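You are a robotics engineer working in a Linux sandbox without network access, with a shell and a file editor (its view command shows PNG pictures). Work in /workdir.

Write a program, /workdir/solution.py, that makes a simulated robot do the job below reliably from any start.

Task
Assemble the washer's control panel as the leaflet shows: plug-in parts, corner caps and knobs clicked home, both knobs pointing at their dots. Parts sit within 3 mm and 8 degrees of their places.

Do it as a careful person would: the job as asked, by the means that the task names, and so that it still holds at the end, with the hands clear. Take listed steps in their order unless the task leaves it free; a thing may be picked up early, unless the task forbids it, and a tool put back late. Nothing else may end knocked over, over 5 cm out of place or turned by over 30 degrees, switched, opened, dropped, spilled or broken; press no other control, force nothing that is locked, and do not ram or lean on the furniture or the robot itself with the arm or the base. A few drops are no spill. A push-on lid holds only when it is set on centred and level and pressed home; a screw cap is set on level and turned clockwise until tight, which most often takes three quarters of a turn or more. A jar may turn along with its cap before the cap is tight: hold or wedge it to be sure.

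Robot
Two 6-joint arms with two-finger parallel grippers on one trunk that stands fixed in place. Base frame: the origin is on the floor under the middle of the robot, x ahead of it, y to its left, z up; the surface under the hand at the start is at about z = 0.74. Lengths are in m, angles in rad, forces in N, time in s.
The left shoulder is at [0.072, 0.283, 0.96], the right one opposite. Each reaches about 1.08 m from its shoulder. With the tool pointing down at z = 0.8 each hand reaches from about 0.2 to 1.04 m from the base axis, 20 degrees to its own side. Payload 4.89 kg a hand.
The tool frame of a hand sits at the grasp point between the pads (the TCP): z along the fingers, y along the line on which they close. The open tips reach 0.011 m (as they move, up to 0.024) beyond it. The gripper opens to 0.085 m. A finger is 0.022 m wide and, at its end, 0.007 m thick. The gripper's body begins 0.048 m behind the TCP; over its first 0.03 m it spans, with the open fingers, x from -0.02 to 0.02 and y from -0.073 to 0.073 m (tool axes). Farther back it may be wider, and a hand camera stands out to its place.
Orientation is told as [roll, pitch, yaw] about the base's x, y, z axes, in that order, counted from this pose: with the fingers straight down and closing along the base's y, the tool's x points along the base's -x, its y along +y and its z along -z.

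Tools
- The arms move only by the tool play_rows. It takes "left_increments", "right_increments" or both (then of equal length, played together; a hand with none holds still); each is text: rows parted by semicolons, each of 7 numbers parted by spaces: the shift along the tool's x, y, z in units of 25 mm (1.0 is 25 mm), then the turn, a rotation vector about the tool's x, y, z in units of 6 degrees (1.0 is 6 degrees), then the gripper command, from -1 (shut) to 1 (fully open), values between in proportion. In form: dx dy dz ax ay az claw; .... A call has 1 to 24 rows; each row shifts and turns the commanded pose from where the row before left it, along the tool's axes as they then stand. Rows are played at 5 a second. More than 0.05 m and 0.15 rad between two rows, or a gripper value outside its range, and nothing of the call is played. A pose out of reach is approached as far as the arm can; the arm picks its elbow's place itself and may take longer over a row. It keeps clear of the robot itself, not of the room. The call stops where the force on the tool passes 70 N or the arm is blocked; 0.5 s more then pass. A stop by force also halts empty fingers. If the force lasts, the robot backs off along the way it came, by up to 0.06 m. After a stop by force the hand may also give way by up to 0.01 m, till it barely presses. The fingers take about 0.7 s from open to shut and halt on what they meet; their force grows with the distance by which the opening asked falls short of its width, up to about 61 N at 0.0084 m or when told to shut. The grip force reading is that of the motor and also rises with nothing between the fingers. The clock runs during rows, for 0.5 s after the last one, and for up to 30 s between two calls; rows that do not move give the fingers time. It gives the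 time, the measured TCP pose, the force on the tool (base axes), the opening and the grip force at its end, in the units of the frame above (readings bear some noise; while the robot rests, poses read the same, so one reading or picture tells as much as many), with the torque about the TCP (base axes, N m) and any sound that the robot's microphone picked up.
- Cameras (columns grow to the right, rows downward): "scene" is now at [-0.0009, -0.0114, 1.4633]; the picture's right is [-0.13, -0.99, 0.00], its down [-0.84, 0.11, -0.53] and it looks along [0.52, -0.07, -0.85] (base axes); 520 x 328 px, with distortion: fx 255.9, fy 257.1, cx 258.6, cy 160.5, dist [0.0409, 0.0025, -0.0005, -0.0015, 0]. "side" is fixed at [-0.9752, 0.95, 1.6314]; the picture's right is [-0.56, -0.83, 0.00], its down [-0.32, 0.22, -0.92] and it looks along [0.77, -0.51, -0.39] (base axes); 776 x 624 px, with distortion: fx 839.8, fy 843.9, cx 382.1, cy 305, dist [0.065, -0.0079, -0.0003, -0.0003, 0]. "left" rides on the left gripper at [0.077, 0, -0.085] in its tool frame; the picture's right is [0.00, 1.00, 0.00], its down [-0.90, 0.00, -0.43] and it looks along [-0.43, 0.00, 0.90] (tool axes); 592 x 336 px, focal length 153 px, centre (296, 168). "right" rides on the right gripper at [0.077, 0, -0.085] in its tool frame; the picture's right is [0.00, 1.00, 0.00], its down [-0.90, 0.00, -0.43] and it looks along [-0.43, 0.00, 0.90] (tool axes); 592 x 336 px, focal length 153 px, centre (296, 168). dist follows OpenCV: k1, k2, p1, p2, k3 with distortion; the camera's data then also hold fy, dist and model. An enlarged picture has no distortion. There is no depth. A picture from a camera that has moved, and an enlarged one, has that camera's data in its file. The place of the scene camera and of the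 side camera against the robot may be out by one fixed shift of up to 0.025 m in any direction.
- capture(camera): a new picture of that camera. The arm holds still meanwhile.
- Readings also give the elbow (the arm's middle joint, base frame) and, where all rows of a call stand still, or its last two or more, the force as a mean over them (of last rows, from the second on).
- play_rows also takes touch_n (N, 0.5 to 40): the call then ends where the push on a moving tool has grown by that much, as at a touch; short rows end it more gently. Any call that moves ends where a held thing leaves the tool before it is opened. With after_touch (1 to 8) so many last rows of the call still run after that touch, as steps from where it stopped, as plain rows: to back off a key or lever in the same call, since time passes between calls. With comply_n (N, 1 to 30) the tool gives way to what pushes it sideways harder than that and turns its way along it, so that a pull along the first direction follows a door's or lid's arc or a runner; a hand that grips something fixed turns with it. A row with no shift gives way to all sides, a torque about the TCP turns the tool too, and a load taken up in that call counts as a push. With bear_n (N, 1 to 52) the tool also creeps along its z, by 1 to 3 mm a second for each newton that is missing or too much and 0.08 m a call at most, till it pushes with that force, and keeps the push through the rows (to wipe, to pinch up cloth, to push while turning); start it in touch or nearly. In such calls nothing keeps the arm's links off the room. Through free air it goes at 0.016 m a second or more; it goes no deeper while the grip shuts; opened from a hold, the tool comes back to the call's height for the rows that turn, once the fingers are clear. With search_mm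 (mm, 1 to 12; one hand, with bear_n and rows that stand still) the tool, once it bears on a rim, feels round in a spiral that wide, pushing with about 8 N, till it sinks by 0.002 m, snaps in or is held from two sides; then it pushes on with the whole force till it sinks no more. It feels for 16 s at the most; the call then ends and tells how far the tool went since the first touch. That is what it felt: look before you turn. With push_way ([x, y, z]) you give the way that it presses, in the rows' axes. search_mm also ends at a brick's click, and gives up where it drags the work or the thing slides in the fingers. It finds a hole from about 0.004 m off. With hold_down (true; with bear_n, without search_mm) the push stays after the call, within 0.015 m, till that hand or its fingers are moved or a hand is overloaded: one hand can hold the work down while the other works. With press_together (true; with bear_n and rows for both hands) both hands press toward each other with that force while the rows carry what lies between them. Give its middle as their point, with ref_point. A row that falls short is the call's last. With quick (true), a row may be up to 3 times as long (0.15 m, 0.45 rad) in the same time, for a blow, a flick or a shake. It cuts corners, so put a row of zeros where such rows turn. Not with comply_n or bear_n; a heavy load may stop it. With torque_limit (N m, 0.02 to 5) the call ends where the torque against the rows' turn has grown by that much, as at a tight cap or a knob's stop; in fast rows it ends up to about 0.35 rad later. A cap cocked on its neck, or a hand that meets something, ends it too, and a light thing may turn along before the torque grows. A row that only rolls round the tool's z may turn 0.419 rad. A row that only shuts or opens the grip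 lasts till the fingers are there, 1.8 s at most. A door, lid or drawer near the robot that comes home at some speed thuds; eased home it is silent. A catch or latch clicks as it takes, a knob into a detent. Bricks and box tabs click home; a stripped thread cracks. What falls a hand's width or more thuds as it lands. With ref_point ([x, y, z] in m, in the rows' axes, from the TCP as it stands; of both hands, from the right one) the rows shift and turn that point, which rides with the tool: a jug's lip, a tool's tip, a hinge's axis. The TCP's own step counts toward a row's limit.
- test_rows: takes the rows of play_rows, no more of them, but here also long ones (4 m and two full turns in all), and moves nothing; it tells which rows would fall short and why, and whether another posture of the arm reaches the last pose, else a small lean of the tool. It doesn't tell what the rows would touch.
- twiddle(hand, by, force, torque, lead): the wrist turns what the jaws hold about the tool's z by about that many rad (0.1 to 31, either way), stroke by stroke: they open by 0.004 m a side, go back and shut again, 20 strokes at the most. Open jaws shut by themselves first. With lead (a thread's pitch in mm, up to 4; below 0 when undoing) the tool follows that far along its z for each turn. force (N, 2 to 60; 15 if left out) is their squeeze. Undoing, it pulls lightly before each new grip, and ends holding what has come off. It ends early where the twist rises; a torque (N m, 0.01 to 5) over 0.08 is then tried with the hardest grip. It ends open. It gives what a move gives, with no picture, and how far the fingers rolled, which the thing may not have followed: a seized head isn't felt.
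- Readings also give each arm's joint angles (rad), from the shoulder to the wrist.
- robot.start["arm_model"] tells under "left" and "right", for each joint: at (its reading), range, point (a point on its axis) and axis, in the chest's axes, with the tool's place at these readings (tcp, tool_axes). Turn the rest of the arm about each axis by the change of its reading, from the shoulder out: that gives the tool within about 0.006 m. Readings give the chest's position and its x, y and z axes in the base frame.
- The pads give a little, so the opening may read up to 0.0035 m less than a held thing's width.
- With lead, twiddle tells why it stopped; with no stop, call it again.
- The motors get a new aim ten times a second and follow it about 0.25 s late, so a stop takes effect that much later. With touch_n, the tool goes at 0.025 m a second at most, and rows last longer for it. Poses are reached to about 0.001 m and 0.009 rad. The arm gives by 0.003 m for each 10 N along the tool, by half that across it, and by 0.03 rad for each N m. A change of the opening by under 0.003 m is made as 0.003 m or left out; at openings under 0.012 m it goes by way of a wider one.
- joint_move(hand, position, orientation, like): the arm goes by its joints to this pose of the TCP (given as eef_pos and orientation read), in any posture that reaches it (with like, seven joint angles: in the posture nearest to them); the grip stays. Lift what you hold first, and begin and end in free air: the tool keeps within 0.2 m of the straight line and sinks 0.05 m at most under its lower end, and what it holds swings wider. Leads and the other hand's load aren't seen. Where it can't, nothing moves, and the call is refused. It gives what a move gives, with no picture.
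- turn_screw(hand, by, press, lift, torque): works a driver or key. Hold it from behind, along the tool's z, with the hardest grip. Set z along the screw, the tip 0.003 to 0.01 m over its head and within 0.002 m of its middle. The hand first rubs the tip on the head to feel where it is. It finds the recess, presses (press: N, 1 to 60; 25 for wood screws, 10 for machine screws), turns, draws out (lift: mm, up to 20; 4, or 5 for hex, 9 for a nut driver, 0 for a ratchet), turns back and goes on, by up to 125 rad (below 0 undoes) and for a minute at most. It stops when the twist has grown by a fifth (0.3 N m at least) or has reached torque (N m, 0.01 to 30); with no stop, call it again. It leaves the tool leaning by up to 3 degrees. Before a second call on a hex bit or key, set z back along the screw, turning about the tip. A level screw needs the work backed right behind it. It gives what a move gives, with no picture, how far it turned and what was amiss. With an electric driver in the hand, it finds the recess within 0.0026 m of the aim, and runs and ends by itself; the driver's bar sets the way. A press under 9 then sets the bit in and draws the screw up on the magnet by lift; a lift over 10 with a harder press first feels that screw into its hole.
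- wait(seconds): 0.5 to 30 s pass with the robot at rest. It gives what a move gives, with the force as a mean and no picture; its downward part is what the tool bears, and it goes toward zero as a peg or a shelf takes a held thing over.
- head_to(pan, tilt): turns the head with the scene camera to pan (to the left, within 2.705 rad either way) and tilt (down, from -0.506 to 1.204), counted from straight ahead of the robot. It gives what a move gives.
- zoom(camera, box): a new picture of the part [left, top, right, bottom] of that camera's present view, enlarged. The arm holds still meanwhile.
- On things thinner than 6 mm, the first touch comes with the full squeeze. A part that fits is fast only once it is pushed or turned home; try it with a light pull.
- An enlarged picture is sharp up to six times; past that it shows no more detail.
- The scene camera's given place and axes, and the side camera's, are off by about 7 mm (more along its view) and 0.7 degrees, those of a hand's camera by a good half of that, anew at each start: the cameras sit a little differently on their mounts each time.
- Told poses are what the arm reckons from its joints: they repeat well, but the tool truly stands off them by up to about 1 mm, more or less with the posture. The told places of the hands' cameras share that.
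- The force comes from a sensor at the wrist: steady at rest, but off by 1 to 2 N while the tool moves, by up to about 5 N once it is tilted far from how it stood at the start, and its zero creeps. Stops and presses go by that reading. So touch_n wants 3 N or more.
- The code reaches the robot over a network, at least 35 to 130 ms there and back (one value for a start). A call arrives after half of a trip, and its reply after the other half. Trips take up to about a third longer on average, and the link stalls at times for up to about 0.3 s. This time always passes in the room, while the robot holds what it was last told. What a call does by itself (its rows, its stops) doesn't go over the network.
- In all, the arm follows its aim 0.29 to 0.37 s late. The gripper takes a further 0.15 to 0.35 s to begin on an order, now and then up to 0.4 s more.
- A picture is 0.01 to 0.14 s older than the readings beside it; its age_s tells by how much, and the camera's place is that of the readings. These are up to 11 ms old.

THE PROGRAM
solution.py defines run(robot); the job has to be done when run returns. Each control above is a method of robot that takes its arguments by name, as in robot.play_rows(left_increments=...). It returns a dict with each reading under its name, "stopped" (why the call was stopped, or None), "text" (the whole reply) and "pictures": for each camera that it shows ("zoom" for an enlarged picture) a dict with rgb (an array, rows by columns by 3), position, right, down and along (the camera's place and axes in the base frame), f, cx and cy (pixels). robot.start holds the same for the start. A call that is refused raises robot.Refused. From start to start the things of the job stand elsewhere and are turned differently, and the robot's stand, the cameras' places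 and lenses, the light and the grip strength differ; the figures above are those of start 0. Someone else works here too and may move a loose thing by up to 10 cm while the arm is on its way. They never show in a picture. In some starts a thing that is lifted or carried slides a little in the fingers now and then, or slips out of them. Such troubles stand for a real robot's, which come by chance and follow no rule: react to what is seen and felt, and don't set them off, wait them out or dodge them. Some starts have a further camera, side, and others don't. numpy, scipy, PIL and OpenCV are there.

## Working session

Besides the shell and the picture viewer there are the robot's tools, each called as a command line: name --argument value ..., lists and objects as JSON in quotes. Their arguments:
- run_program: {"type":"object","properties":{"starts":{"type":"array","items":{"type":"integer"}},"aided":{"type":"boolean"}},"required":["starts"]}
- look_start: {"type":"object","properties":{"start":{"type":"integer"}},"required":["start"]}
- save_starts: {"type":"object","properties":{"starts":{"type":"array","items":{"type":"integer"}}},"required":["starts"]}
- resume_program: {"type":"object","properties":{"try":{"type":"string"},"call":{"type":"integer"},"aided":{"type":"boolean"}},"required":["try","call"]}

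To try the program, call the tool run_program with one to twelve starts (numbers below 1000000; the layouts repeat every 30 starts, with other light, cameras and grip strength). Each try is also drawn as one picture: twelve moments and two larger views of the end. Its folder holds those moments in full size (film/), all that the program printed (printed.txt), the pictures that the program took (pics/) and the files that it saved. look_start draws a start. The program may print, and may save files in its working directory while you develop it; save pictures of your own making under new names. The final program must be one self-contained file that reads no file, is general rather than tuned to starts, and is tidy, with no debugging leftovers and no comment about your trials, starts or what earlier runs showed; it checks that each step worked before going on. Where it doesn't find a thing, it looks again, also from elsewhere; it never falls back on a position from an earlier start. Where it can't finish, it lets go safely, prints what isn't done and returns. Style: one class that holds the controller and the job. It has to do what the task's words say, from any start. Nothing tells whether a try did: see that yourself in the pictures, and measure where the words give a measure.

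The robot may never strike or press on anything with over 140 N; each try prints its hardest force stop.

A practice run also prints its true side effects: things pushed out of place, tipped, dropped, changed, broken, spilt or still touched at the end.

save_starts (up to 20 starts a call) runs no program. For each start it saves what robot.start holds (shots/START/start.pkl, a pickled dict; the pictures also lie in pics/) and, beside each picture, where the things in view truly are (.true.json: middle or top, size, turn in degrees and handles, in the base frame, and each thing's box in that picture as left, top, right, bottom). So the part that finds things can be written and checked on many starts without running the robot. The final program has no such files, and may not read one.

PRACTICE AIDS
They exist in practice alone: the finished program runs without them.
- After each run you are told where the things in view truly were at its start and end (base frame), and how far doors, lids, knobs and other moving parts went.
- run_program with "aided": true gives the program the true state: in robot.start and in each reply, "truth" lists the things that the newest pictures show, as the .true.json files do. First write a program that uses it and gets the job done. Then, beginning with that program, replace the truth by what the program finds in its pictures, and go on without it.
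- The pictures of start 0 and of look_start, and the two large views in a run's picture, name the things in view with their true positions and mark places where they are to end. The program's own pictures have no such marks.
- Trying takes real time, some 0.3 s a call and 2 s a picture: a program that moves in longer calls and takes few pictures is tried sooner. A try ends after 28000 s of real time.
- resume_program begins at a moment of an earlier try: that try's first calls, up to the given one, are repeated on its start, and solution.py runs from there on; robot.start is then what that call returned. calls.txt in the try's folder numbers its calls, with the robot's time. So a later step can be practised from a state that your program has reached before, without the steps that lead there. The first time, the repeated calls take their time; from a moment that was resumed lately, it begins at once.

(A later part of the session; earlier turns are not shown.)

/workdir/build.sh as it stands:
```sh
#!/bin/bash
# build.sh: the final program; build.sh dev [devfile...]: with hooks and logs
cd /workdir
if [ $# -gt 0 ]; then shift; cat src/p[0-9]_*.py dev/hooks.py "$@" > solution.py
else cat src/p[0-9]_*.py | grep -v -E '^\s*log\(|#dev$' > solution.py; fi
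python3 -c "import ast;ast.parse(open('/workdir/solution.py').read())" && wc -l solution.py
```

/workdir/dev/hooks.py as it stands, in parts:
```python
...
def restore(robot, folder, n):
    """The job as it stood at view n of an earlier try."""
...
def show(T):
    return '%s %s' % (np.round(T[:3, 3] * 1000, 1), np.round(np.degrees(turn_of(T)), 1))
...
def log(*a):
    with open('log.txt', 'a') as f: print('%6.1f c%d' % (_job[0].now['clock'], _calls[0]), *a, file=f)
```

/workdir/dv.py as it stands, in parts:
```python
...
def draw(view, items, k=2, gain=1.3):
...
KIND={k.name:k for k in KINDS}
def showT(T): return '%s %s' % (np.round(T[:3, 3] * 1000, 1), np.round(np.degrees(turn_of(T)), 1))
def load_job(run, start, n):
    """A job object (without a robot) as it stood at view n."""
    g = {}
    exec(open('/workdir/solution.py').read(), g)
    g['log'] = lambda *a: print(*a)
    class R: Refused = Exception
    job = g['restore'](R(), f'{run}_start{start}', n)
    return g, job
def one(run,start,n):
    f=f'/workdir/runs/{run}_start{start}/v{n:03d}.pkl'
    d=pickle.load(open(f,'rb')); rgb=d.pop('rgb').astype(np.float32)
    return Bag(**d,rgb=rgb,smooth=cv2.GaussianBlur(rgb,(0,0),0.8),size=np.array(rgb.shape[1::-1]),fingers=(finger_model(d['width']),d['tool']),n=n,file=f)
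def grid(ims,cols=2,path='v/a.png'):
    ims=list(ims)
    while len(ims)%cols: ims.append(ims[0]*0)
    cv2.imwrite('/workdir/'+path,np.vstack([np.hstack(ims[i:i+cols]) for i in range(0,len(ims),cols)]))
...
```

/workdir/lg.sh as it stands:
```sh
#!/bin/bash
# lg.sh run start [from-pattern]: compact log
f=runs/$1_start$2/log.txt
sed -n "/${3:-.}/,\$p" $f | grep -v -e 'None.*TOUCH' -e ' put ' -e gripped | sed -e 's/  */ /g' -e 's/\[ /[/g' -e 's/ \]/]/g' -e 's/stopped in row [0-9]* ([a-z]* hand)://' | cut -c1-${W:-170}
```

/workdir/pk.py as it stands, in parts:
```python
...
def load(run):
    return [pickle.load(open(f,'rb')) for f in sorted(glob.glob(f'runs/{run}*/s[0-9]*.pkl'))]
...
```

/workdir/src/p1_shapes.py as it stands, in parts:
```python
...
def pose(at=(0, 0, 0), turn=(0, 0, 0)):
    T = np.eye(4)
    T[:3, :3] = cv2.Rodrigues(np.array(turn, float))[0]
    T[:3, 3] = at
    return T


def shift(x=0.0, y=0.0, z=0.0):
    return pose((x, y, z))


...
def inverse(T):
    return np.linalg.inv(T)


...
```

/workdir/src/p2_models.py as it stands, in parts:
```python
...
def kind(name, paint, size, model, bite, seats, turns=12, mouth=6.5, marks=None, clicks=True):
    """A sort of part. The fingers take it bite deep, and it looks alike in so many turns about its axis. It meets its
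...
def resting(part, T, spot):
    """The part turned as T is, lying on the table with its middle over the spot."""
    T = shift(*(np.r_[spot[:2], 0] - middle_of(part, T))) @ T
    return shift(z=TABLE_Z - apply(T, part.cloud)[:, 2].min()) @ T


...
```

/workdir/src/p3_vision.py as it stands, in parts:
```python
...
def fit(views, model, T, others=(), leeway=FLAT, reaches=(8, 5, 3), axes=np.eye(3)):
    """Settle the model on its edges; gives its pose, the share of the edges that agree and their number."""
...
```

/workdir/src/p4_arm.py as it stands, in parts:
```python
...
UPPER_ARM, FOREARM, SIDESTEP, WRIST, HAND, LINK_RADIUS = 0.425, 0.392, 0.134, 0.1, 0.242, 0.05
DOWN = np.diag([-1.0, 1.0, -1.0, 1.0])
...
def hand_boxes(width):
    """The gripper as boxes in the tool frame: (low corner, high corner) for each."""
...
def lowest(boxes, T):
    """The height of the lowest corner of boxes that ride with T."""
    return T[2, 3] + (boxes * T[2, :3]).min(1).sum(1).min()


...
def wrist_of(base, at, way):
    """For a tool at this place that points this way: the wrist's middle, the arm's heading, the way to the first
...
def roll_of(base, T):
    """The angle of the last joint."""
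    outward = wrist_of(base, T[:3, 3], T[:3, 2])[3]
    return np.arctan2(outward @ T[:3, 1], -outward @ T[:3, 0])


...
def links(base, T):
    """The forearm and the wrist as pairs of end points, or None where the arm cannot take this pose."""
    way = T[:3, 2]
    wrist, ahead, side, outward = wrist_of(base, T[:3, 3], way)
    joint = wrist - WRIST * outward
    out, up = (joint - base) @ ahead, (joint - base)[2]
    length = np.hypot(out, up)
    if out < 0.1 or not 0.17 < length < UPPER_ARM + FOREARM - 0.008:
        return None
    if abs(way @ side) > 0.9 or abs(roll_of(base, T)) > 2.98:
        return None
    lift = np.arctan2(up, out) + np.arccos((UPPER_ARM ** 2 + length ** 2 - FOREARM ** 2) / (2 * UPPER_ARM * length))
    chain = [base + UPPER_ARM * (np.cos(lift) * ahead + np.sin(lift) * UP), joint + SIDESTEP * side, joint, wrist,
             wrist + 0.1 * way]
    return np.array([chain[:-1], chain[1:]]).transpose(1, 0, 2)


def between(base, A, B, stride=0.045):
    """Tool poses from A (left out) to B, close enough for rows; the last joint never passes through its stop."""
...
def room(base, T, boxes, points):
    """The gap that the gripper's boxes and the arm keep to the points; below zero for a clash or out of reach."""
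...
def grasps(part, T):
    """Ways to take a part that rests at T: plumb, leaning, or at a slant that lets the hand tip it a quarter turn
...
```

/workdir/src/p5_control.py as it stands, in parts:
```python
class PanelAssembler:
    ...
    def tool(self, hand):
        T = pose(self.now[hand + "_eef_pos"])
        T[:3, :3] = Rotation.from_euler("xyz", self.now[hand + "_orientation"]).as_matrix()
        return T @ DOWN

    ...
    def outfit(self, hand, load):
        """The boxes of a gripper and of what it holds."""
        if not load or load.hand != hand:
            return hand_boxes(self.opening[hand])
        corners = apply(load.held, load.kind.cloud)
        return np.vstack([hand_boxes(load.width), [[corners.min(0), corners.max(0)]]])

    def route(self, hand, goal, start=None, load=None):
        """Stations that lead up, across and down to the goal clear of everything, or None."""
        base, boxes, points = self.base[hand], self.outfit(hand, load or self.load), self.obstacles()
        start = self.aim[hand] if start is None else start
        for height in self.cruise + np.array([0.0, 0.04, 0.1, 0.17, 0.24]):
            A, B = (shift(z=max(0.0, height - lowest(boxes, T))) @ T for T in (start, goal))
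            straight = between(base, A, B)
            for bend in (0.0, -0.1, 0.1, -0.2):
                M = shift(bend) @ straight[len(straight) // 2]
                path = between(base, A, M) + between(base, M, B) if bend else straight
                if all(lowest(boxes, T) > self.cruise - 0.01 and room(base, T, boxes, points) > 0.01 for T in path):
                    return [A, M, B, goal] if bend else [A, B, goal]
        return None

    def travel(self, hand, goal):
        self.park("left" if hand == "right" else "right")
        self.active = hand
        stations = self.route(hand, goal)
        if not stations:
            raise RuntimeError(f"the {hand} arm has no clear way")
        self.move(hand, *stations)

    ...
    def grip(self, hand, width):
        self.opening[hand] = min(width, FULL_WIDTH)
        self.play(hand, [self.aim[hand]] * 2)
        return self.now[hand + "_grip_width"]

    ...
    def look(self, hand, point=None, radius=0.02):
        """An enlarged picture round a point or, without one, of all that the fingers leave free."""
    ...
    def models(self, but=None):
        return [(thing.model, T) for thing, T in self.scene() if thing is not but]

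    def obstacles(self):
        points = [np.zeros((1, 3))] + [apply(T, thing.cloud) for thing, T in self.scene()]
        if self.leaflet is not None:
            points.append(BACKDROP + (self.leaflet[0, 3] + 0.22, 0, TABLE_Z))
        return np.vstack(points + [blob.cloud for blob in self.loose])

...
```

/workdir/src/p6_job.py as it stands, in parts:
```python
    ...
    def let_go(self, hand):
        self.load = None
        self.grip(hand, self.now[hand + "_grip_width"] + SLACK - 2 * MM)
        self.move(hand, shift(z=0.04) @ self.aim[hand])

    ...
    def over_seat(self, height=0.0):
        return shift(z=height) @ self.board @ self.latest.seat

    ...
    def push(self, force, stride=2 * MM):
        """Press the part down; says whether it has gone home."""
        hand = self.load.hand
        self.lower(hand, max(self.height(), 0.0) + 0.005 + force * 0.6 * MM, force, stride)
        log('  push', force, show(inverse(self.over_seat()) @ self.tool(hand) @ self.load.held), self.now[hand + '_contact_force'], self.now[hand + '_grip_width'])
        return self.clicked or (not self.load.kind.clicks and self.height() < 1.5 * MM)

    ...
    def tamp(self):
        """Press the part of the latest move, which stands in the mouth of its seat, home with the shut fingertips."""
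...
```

```bash
cd /workdir && grep -H " load " runs/020_start*/log.txt runs/019_start3[267]/log.txt | awk '{a=$NF; gsub(/\]/,"",a); a=a<0?-a:a; if(a>2) print}' | cut -c1-200; grep -h "push 40" runs/020_start*/log.txt | cut -c1-130 | awk '{print}' | head -40; cat > dev/r5.py <<'E'
def run(robot):
    job = restore(robot, '020_start49', 269)
    job.now = robot.start
    move = job.load; hand = move.hand; part = move.kind
    def see(tag, T=None):
        view = job.look(hand, job.over_seat(0.005)[:3, 3], move.kind.radius + 0.02)
        f = fit([view], part.model, job.over_seat(0.0018), job.models(), (0.001, 0.001, 0.001, 0.01, 0.01, 0.2), (14, 8, 4, 3))
        log(tag, view.n, round(f.share, 2), 'seat', show(inverse(job.over_seat()) @ f.pose), job.now[hand + '_torque'], job.now[hand + '_grip_width'])
    job.push(4); see('on')
    job.load = None
    for i in range(2):
        job.grip(hand, 0.04); see('open')
        job.grip(hand, 0.0); see('shut')
    job.let_go(hand); see('up')
    job.tamp(); see('tamped')
E
./build.sh dev dev/r5.py
```

```text
runs/020_start45/log.txt: 991.6 c660 load 248 [0.44] 332 [ 3.2 -0.4 -0. ] [5.2 6.5 4.4]
runs/020_start45/log.txt: 996.6 c662 load 249 [0.41, 0.75, 0.39] 398 [-0.   0.3 -0.4] [-5.  -6.5 -4.7]
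runs/020_start49/log.txt:1066.0 c711 load 267 [0.8, 0.8, 0.09] 396 [ 0.  -0.  -0.1] [0.1 0.  7.5]
 201.7 c106   push 40 [ 0.  -0.1  0. ] [ 0.2  0.2 -0.3] [-0.3, -0.8, -4.0] 0.0168
 382.7 c217   push 40 [-0.  -0.2  0.9] [ 0.  -0.3  0.1] [0.5, 0.0, -1.9] 0.0168
1072.3 c687   push 40 [ 0.1  0.9 -4.7] [ 0.1 -0.3  0.3] [-1.3, 0.0, 4.7] 0.0307
 192.5 c107   push 40 [ 0.1 -0.1  0.5] [ 0.6 -0.3  0.3] [0.2, -0.5, -2.8] 0.0167
 170.0 c91   push 40 [ 0.1 -0.3  0.4] [0.3 0.5 0.1] [-0.4, -0.8, -3.8] 0.0167
 248.0 c145   push 40 [ 0.4 -0.   0.8] [ 0.1  0.2 -0.1] [-0.2, 1.0, -4.0] 0.0167
 243.0 c138   push 40 [ 0.4 -0.3  2.1] [ 0.5  0.3 -0.3] [1.7, -0.6, -1.2] 0.0167
 378.0 c218   push 40 [-0.2  0.1 -0.4] [-0.3 -0.   0.3] [-0.3, 0.1, 3.7] 0.0167
1217.8 c786   push 40 [ 0.2  0.9 -5.8] [ 0.3 -0.1 -0.3] [-0.3, -0.5, 3.9] 0.0308
 363.3 c207   push 40 [-0.3 -0.6  1.1] [ 0.3  0.  -0.2] [1.2, -0.6, -3.3] 0.0167
 666.2 c394   push 40 [-0.2 -0.2 -0.2] [ 0.2  0.3 -0.3] [-0.8, 0.2, 1.0] 0.0239
1159.4 c744   push 40 [-0.5 -0.3 -3.6] [0.  0.4 0. ] [1.0, -0.8, 1.5] 0.0308
 164.7 c90   push 40 [-0.4  0.1  0.7] [-0.2 -0.3 -0.2] [0.7, -1.5, -4.0] 0.0167
 262.4 c148   push 40 [0.2 0.5 0.6] [ 0.4 -0.3  0.4] [0.1, -0.5, -4.2] 0.0167
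1091.1 c712   push 40 [-1.3  1.1 -6.4] [ 0.4  0.3 -0. ] [0.1, 2.8, 1.0] 0.0307
 242.6 c117   push 40 [ 0.1  0.1 -0.7] [-0.4  0.  -0.2] [-0.4, -0.3, 1.1] 0.0167
 598.4 c310   push 40 [-0.7 -0.1 -0.4] [-0.1  0.6  0.1] [-0.9, -0.8, -4.2] 0.0167
1371.9 c827   push 40 [-0.4  0.6 -5.9] [0.3 0.4 0.2] [-1.1, 0.4, 1.5] 0.0308
 168.3 c94   push 40 [-0.2  0.2  0.3] [ 0.  -0.2 -0. ] [0.3, -0.6, -4.1] 0.0167
 162.6 c93   push 40 [0.1 0.3 0.5] [0.1 0.2 0.2] [0.6, -1.5, -3.5] 0.0168
 259.4 c151   push 40 [-0.3 -0.   0.2] [-0.3  0.   0.3] [0.8, -1.7, -3.7] 0.0168
 355.5 c212   push 40 [-0.3  0.  -0.1] [-0.2  0.1 -0.2] [0.6, -0.1, -4.5] 0.0168
1361.1 c881   push 40 [-0.5 -0.  -5.8] [-0.2  0.2 -0.2] [-2.8, -0.6, 0.8] 0.0308
 462.0 c257   push 40 [-0.2 -0.  -0.5] [ 0.1  0.  -0.2] [-1.0, 0.0, 4.0] 0.0168
 596.4 c350   push 40 [-0.3 -0.5  0.1] [-0.5  0.2  0. ] [1.2, -1.7, -3.5] 0.0168
1245.9 c826   push 40 [ 0.5  0.6 -4.8] [ 0.  -0.2  0.1] [-0.1, -1.9, 4.6] 0.0308
1300.5 c862   push 40 [-0.2  1.4 -4.8] [ 0.4  0.2 -0.1] [-0.8, -0.3, 3.5] 0.0308
 171.8 c97   push 40 [-0.4 -0.2 -0.4] [-0.2  0.3 -0. ] [-0.2, 0.7, 0.8] 0.0168
 246.1 c147   push 40 [-0.3 -0.1  0.1] [-0.2 -0.2 -0.3] [0.0, -1.6, -4.4] 0.0168
1078.6 c719   push 40 [-0.4  0.3 -5.7] [ 0.2  0.6 -0.1] [-1.1, 3.0, 2.1] 0.03
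1700 solution.py
```

resume_program --try "020_start49" --call 714

```text
start 49: the program ran to its end; ended at 1090 s after 19 calls; force stops 0; side effects: none; picture: runs/023_start49/film.png
truly, at the start (base frame, m): control board middle [0.454, 0.009, 0.768], turned -92.0 degrees; power button middle [0.581, 0.062, 0.756], turned -139.0 degrees; programme button middle [0.568, -0.138, 0.756], turned 155.0 degrees; programme button middle [0.36, -0.379, 0.756], turned -106.0 degrees; programme button middle [0.466, -0.229, 0.756], turned -26.0 degrees; programme button middle [0.283, -0.219, 0.756], turned 84.0 degrees; start button middle [0.518, -0.277, 0.756], turned -10.0 degrees; panel fascia middle [0.292, -0.003, 0.75], turned -95.0 degrees; motor relay middle [0.542, 0.188, 0.748], turned -4.0 degrees; pump relay middle [0.56, 0.342, 0.748], turned -53.0 degrees; valve relay middle [0.355, 0.42, 0.748], turned -81.0 degrees; fuse carrier middle [0.405, 0.254, 0.745], turned -150.0 degrees; display module middle [0.328, 0.264, 0.752], turned 164.0 degrees; round buzzer middle [0.513, 0.323, 0.749], turned 34.0 degrees; corner cap middle [0.355, 0.19, 0.748], turned 7.0 degrees; corner cap middle [0.527, 0.247, 0.748], turned -90.0 degrees
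truly, at the end (base frame, m): control board middle [0.455, 0.01, 0.768], turned -93.0 degrees; power button middle [0.429, 0.102, 0.774], turned -141.0 degrees; programme button middle [0.426, 0.03, 0.774], turned -178.0 degrees; programme button middle [0.428, 0.066, 0.774], turned -18.0 degrees; programme button middle [0.422, -0.042, 0.774], turned -29.0 degrees; programme button middle [0.424, -0.006, 0.774], turned 111.0 degrees; start button middle [0.421, -0.078, 0.774], turned 17.0 degrees; panel fascia middle [0.455, 0.011, 0.79], turned -93.0 degrees; display module middle [0.483, 0.009, 0.768], turned 88.0 degrees; corner cap middle [0.423, 0.148, 0.792], turned 5.0 degrees; corner cap middle [0.499, 0.144, 0.792], turned -92.0 degrees; corner cap middle [0.41, -0.124, 0.792], turned -51.0 degrees; corner cap middle [0.486, -0.127, 0.792], turned 161.0 degrees; selector knob middle [0.472, -0.091, 0.794], turned -93.0 degrees; selector knob middle [0.481, 0.109, 0.794], turned -93.0 degrees; panel leaflet middle [0.762, 0.005, 0.873], turned -83.0 degrees
```

```bash
cd /workdir && cat runs/023_start49/log.txt | cut -c1-220
```

```text
1070.2 c715     ~ None stopped in row 10 (right hand): TOUCH
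1070.2 c715   push 4 [0.4 0.4 1.9] [ 0.2  0.1 -0.2] [0.2, -0.1, 1.7] 0.0304
1070.2 c716 on 270 0.87 seat [ 0.4 -0.1  1.9] [ 0.   0.2 -0.2] [0.01, 0.03, 0.03] 0.0304
1071.9 c718 open 271 0.98 seat [ 0.3 -0.1  1.9] [-0.   0.2 -0.1] [0.01, 0.03, 0.02] 0.0404
1073.8 c720 shut 272 0.86 seat [ 0.4 -0.1  1.9] [ 0.1  0.1 -0.2] [0.01, 0.01, 0.03] 0.0304
1075.8 c722 open 273 0.98 seat [ 0.3 -0.2  1.9] [ 0.   0.2 -0.1] [0.02, 0.01, 0.03] 0.0404
1077.7 c724 shut 274 0.87 seat [ 0.4 -0.1  1.8] [ 0.1  0.1 -0.2] [0.0, 0.06, 0.03] 0.0304
1080.5 c727 up 275 0.99 seat [0.3 0.2 2.2] [-0.   0.2 -0.4] [0.05, 0.07, 0.0] 0.0372
1086.3 c730     ~ None stopped in row 8 (right hand): TOUCH
1088.3 c731     ~ snap stopped in row 7 (right hand): TOUCH
1088.3 c731 tamp True 8.321924470044983e-05 [0.4, 0.1, 2.7]
1089.4 c733 tamped 276 0.99 seat [ 0.4 -0.1  1.1] [-0.   0.2 -0.5] [-0.05, 0.02, 0.0] 0.0
```

```bash
cd /workdir && ./build.sh dev && cat > t19.py <<'E'
from dv import *
g,job=load_job('020',48,42)
print(job.base)
def info(base,T):
    way=T[:3,2]; wrist,ahead,side,outward=wrist_of(base,T[:3,3],way); joint=wrist-WRIST*outward
    out,up=(joint-base)@ahead,(joint-base)[2]; L=np.hypot(out,up)
    elbow=np.degrees(np.arccos((UPPER_ARM**2+FOREARM**2-L*L)/(2*UPPER_ARM*FOREARM)))
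    return 'wrist %s out %.3f up %.3f len %.3f elbow %.0f side %.2f roll %.2f'%(wrist.round(3),out,up,L,elbow,way@side,roll_of(base,T))
for z in (1.013,0.9772,0.9,0.8,0.76):
    T=pose((0.4085,0.4008,z)); T[:3,:3]=Rotation.from_euler('xyz',(-0.002,0.963,-2.487)).as_matrix(); T=T@DOWN
    print(z,info(job.base['left'],T))
# extremes over all executed poses
import glob
rows=[]
for f in glob.glob('runs/0[12]*_start*/motion.txt'):
    for l in open(f):
        p=l.split()
        if len(p)<20: continue
        hand=p[2]; v=np.array(p[9:15],float)
        T=pose(v[:3]); T[:3,:3]=Rotation.from_euler('xyz',v[3:]).as_matrix(); T=T@DOWN
        base=job.base[hand]; way=T[:3,2]; wrist,ahead,side,outward=wrist_of(base,T[:3,3],way); joint=wrist-WRIST*outward
        out,up=(joint-base)@ahead,(joint-base)[2]
        rows.append((np.hypot(out,up),out,up,way[2],f[5:16],p[0]))
rows.sort()
last=None
for r in rows[:150]:
    if r[4]!=last: print(np.round(r[:4],3),r[4:])
    last=r[4]
E
python3 t19.py
```

```text
1685 solution.py
{'left': array([0.0599, 0.42  , 0.9601]), 'right': array([ 0.0599, -0.42  ,  0.9601])}
1.013 wrist [0.251 0.279 1.151] out 0.129 up 0.117 len 0.174 elbow 24 side 0.52 roll 2.70
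0.9772 wrist [0.251 0.279 1.115] out 0.129 up 0.081 len 0.152 elbow 21 side 0.52 roll 2.70
0.9 wrist [0.251 0.279 1.038] out 0.129 up 0.004 len 0.129 elbow 18 side 0.52 roll 2.70
0.8 wrist [0.251 0.279 0.938] out 0.129 up -0.096 len 0.161 elbow 22 side 0.52 roll 2.70
0.76 wrist [0.251 0.279 0.898] out 0.129 up -0.136 len 0.188 elbow 26 side 0.52 roll 2.70
[ 0.152  0.133  0.074 -0.577] ('020_start48', '167')
[ 0.167  0.163 -0.033 -0.746] ('019_start32', '150')
[ 0.168  0.168 -0.002 -0.819] ('019_start31', '257')
[ 0.168  0.168  0.    -0.818] ('019_start37', '243')
[ 0.168  0.168 -0.002 -0.819] ('019_start31', '259')
[ 0.17  0.13  0.11 -1.  ] ('020_start44', '361')
[ 0.17   0.17  -0.007 -0.82 ] ('015_start16', '257')
[ 0.171  0.164 -0.048 -0.746] ('019_start32', '147')
[ 0.172  0.159  0.066 -1.   ] ('020_start39', '473')
[ 0.172  0.172 -0.006 -0.821] ('017_start16', '249')
[ 0.172  0.131  0.111 -1.   ] ('014_start16', '236')
[ 0.172  0.159  0.066 -1.   ] ('020_start39', '472')
[ 0.172  0.17  -0.027 -0.819] ('015_start16', '253')
[ 0.172  0.168 -0.037 -0.819] ('019_start31', '261')
[ 0.172  0.168 -0.04  -0.818] ('019_start37', '241')
[ 0.173  0.17  -0.028 -0.82 ] ('015_start16', '254')
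[ 0.173  0.16   0.065 -1.   ] ('020_start47', '605')
[ 0.173  0.173 -0.012 -0.821] ('020_start44', '423')
[ 0.173  0.172 -0.02  -0.821] ('017_start16', '246')
[ 0.174  0.16   0.066 -1.   ] ('020_start44', '491')
[ 0.176  0.168  0.052 -1.   ] ('018_start5/', '188')
[ 0.176  0.176 -0.007 -0.821] ('020_start40', '343')
[ 0.177  0.169  0.053 -1.   ] ('019_start32', '131')
[ 0.177  0.171 -0.047 -0.82 ] ('015_start16', '255')
[ 0.178  0.17   0.052 -1.   ] ('019_start32', '130')
[ 0.178  0.171  0.051 -1.   ] ('020_start46', '587')
[ 0.179  0.173 -0.046 -0.821] ('017_start16', '248')
[ 0.179  0.176 -0.033 -0.822] ('020_start40', '344')
[ 0.179  0.173 -0.048 -0.818] ('020_start44', '427')
[ 0.179  0.164 -0.073 -0.746] ('019_start32', '149')
[ 0.179  0.171  0.053 -1.   ] ('020_start47', '776')
[ 0.179  0.164 -0.073 -0.746] ('019_start32', '148')
[ 0.18   0.172  0.051 -1.   ] ('020_start44', '762')
[ 0.18   0.171  0.056 -1.   ] ('020_start39', '229')
[ 0.18   0.18  -0.001 -0.82 ] ('020_start49', '72')
[ 0.18   0.171  0.056 -1.   ] ('020_start39', '228')
[ 0.18   0.169  0.061 -1.   ] ('020_start49', '329')
[ 0.18   0.174 -0.046 -0.821] ('020_start44', '426')
[ 0.18   0.169  0.061 -1.   ] ('020_start49', '328')
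[ 0.18   0.173  0.052 -1.   ] ('020_start44', '761')
[ 0.181  0.168  0.065 -1.   ] ('019_start32', '495')
[ 0.181  0.173  0.052 -1.   ] ('020_start44', '720')
[ 0.181  0.18  -0.016 -0.82 ] ('020_start49', '69')
[ 0.181  0.169  0.065 -1.   ] ('019_start32', '494')
[ 0.181  0.172  0.055 -1.   ] ('019_start34', '246')
[ 0.181  0.181  0.002 -0.821] ('020_start43', '309')
[ 0.182  0.17   0.066 -1.   ] ('020_start49', '469')
[ 0.183  0.175  0.051 -1.   ] ('020_start42', '643')
[ 0.183  0.17   0.066 -1.   ] ('020_start49', '408')
[ 0.183  0.174  0.057 -1.   ] ('020_start47', '138')
[ 0.183  0.147  0.11  -1.   ] ('020_start43', '240')
[ 0.185  0.18  -0.041 -0.82 ] ('020_start49', '71')
[ 0.185  0.181 -0.037 -0.821] ('020_start43', '308')
[ 0.185  0.185  0.005 -0.74 ] ('020_start45', '164')
[ 0.186  0.169  0.079 -1.   ] ('019_start32', '132')
[ 0.186  0.185 -0.021 -0.74 ] ('020_start45', '165')
[ 0.187  0.148  0.114 -1.   ] ('019_start32', '124')
[ 0.188  0.186 -0.021 -0.741] ('020_start45', '166')
[ 0.188  0.18   0.052 -1.   ] ('020_start47', '802')
[ 0.188  0.188  0.014 -0.672] ('020_start40', '183')
[ 0.189  0.159  0.101 -1.   ] ('020_start39', '471')
[ 0.189  0.182  0.051 -1.   ] ('020_start43', '632')
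[ 0.189  0.168  0.087 -1.   ] ('018_start5/', '187')
[ 0.189  0.16   0.102 -1.   ] ('020_start44', '486')
[ 0.189  0.161  0.1   -1.   ] ('020_start47', '602')
[ 0.189  0.16   0.101 -1.   ] ('020_start39', '468')
[ 0.189  0.183  0.049 -1.   ] ('020_start43', '246')
[ 0.189  0.16   0.101 -1.   ] ('020_start39', '470')
[ 0.189  0.16   0.102 -1.   ] ('020_start44', '488')
[ 0.189  0.161  0.1   -1.   ] ('020_start47', '604')
[ 0.19   0.186  0.037 -0.74 ] ('020_start45', '163')
[ 0.19   0.161  0.101 -1.   ] ('020_start44', '489')
[ 0.19   0.179  0.065 -0.869] ('015_start16', '211')
[ 0.191  0.184  0.05  -1.   ] ('020_start43', '247')
[ 0.191  0.18   0.064 -0.866] ('020_start46', '233')
[ 0.191  0.184  0.051 -1.   ] ('020_start40', '744')
[ 0.191  0.17   0.087 -1.   ] ('019_start32', '129')
[ 0.191  0.17   0.087 -1.   ] ('018_start5/', '184')
[ 0.191  0.184  0.051 -1.   ] ('020_start40', '745')
[ 0.191  0.17   0.087 -1.   ] ('018_start5/', '186')
[ 0.191  0.171  0.086 -1.   ] ('020_start46', '585')
[ 0.191  0.18   0.064 -0.867] ('016_start16', '213')
[ 0.191  0.17   0.087 -1.   ] ('019_start32', '128')
[ 0.192  0.185  0.05  -1.   ] ('020_start44', '69')
[ 0.192  0.181  0.064 -0.866] ('017_start16', '206')
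[ 0.192  0.169  0.091 -1.   ] ('020_start39', '224')
[ 0.192  0.172  0.086 -1.   ] ('020_start44', '758')
[ 0.192  0.172  0.086 -1.   ] ('020_start46', '582')
[ 0.192  0.172  0.086 -1.   ] ('020_start44', '716')
[ 0.192  0.192 -0.006 -0.822] ('019_start35', '190')
[ 0.192  0.172  0.086 -1.   ] ('020_start44', '760')
[ 0.192  0.172  0.086 -1.   ] ('020_start46', '584')
[ 0.193  0.184  0.055 -1.   ] ('019_start37', '199')
[ 0.193  0.192 -0.017 -0.817] ('020_start39', '179')
[ 0.193  0.184  0.055 -1.   ] ('019_start37', '200')
[ 0.193  0.171  0.088 -1.   ] ('020_start47', '775')
[ 0.193  0.17   0.091 -1.   ] ('020_start39', '226')
[ 0.193  0.17   0.092 -1.   ] ('019_start32', '135')
[ 0.193  0.192 -0.023 -0.821] ('019_start35', '187')
[ 0.193  0.173  0.086 -1.   ] ('020_start44', '719')
[ 0.193  0.171  0.091 -1.   ] ('020_start39', '227')
[ 0.193  0.187  0.049 -0.672] ('020_start40', '181')
[ 0.193  0.105  0.162 -1.   ] ('015_start21', '368')
[ 0.193  0.187  0.05  -1.   ] ('020_start43', '669')
[ 0.194  0.171  0.091 -1.   ] ('019_start34', '242')
[ 0.194  0.168  0.096 -1.   ] ('020_start49', '325')
[ 0.194  0.193 -0.016 -0.817] ('020_start39', '181')
[ 0.194  0.188  0.049 -0.67 ] ('020_start40', '178')
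[ 0.194  0.158  0.113 -1.   ] ('020_start47', '103')
[ 0.194  0.169  0.096 -1.   ] ('020_start49', '327')
```

```bash
cd /workdir && sed -i 's/    if out < 0.1 or not 0.17 < length < UPPER_ARM + FOREARM - 0.008:/    if out < 0.1 or np.hypot(out, max(up, 0.0)) < 0.168 or length > UPPER_ARM + FOREARM - 0.008:/' src/p4_arm.py && ./build.sh dev && cat > t19.py <<'E'
from dv import *
g,job=load_job('020',40,93)
v=one('020',40,94); m=v.state['latest']
hand='left'; job.opening[hand]=m.width+m.slack
goal=shift(z=0.035)@m.start@inverse(m.held)
base=job.base[hand]; boxes=job.outfit(hand,None); pts=job.obstacles()
print(showT(job.aim[hand]@DOWN),showT(goal@DOWN), job.route(hand,goal) is not None)
for height in job.cruise+np.array([0,0.04,0.1,0.17,0.24]):
    A,B=(shift(z=max(0.0, height - lowest(boxes, T))) @ T for T in (job.aim[hand], goal))
    print(height,[round(room(base,T,boxes,pts)*1000) for T in between(base,A,B)])
print('----')
g,job=load_job('020',44,237)
T=resting(KIND['corner cap'],np.eye(4),np.array([0.3932,0.3275]))
job.loose=[b for b in job.loose]
for b in job.loose: print(b.place.round(3), round(b.area*1e6))
print(one('020',44,238).state['loose'][-1].place)
E
python3 t19.py
```

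```text
1685 solution.py
[590.3 -28.5 828.2] [  0.    0.  120.3] [583.6 -16.3 801. ] [ 28.5  49.8 -54.8] False
0.82 [20, 20, 20, 20, 20, 20, 20, 20, 20, 20, 20, 20, 20, 20, 20, 20, 20, 20, 20, 20, 20, 20, 20, 20]
0.86 [20, 20, 20, 20, 20, 20, 20, 20, 20, 20, 20, 20, 20, 20, 20, 20, 20, 20, 20, 20, 20, 20, 20, -1000]
0.9199999999999999 [20, 20, 20, 20, 20, 20, 20, 20, 20, 20, 20, 20, 20, 20, 20, 20, 20, 20, 20, 20, 20, -1000, -1000, -1000]
0.99 [20, 20, 20, 20, 20, 20, 20, 20, 20, 20, 20, 20, 20, 20, 20, 20, 20, 20, -1000, -1000, -1000, -1000, -1000, -1000]
1.06 [20, 20, 20, 20, 20, 20, 20, 20, 20, 20, 20, 20, 20, 20, -1000, -1000, -1000, -1000, -1000, -1000, -1000, -1000, -1000, -1000]
----
[0.259 0.301 0.752] 227
[0.296 0.293 0.752] 270
[0.394 0.327 0.752] 227
[ 0.366 -0.099  0.752] 844
[ 0.279 -0.101  0.752] 866
[0.25954147 0.30108269 0.748     ]
```

```bash
cd /workdir && python3 - <<'E'
s=open('src/p5_control.py').read()
a=s.index("        for height in self.cruise + np.array"); b=s.index("    def travel(")
s=s[:a]+'''
        def lifted(T):
            return shift(z=max(0.0, height - lowest(boxes, T))) @ T

        for height, bend in product(self.cruise + np.array([0.0, 0.04, 0.1, 0.17, 0.24]), (0.0, -0.1, 0.1, -0.2)):
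            A, B = lifted(start), lifted(goal)
            path = between(base, A, B, 0.042)
            if bend:
                M = shift(bend) @ path[len(path) // 2]
                path = between(base, A, M, 0.042) + between(base, M, B, 0.042)
            if all(room(base, lifted(T), boxes, points) > 0.01 for T in path):
                return [A, *map(lifted, path), goal]
        return None

'''+s[b:]
open('src/p5_control.py','w').write(s)
E
./build.sh dev; cat > t19.py <<'E'
from dv import *
g,job=load_job('020',44,237)
part=[k for k in g['KINDS'] if k.name=='corner cap'][0]
T=resting(part,np.eye(4),np.array([0.2595,0.3011]))
job.loose=[b for b in job.loose if np.linalg.norm(b.place[:2]-T[:2,3])>0.01]
for pts in (job.obstacles(),np.zeros((1,3))):
  for hand in job.base:
    print(hand,[(gr.style[0],round(np.degrees(np.arctan2(*gr.tool[1::-1,2]))),round(room(job.base[hand],gr.tool,hand_boxes(gr.width+gr.slack),pts)*1000,1)) for gr in grasps(part,T) if room(job.base[hand],gr.tool,hand_boxes(gr.width+gr.slack),pts)>-0.5])
E
python3 t19.py
```

```text
1689 solution.py
left [('l', 180, np.float64(-1.9)), ('l', -150, np.float64(-2.7)), ('l', -150, np.float64(-2.7)), ('l', 90, np.float64(0.9)), ('l', 90, np.float64(0.9)), ('l', 120, np.float64(-2.3)), ('l', 120, np.float64(-2.3)), ('l', 150, np.float64(-1.4)), ('l', 150, np.float64(-1.4))]
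right []
left [('l', 180, np.float64(20.0)), ('l', -150, np.float64(20.0)), ('l', -150, np.float64(20.0)), ('l', 90, np.float64(20.0)), ('l', 90, np.float64(20.0)), ('l', 120, np.float64(20.0)), ('l', 120, np.float64(20.0)), ('l', 150, np.float64(20.0)), ('l', 150, np.float64(20.0))]
right []
```

```bash
cd /workdir && ./lg.sh 020 45 | grep -B4 -A12 "load 248"; cat > t18.py <<'E'
from dv import *
ims=[]
for n in (247,248,249,250):
    v=one('020',45,n)
    if v.load: T=v.tool@v.load[1]
    else: T=v.state['latest'].start
    ims.append(draw(v,[(KIND['knob'].model,T,[])],k=1,gain=1.0))
grid(ims,2)
E
python3 t18.py
```

```text
 978.0 c654 mark 246 0.99 0.578
 978.0 c654 PLAN knob plumb right [597.9 -202.3 740.] [0. 0. 145.5] -> [617.1 -82.9 784.2] [0. 0. -87.4] score 13.1 w 31.0 +9.0
 986.1 c656 pick 247 0.92 331 [0. -0.8 0.] [0. 0. -0.4] 0.04
 989.8 c658 down [0.2 0.1 -0.5] [0.1 -0.3 -0.1]
 991.6 c660 load 248 [0.44] 332 [3.2 -0.4 -0.] [5.2 6.5 4.4]
 996.6 c662 load 249 [0.41, 0.75, 0.39] 398 [-0. 0.3 -0.4] [-5. -6.5 -4.7]
 996.6 c663 board 250 0.84 453 [-0.2 0. 0.] [0. 0. -0.]
 998.4 c665 load 251 [0.8, 0.8, 0.33] 315 [-0. 0. 0.] [-0. 0. 0.]
 998.4 c665 board 251 1.0 79 [-0.1 -0.1 0.] [0. 0. 0.]
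 998.4 c665 off [1.2 0.5 15.8] [-0.2 -0.1 -0.1]
 999.8 c667 load 252 [0.8, 0.8, 0.33] 314 [0. -0. 0.] [0. -0. 0.1]
 999.8 c667 board 252 1.0 73 [0. -0.2 0.] [0. 0. 0.]
 999.8 c667 off [0.2 0.6 15.8] [-0.2 -0.1 -0.1]
1001.2 c669 load 253 [0.8, 0.8, 0.32] 314 [-0. 0. -0.] [-0. 0. -0.1]
1001.2 c669 board 253 1.0 72 [0.1 -0.1 0.] [0. 0. -0.]
1001.2 c669 off [0. -0.4 15.9] [-0.2 -0.1 0.]
1004.0 c670 push 4 [-1.3 -0.6 2.2] [-0.2 -0.1 0.1] [-0.8, 1.5, 0.5] 0.0307
```

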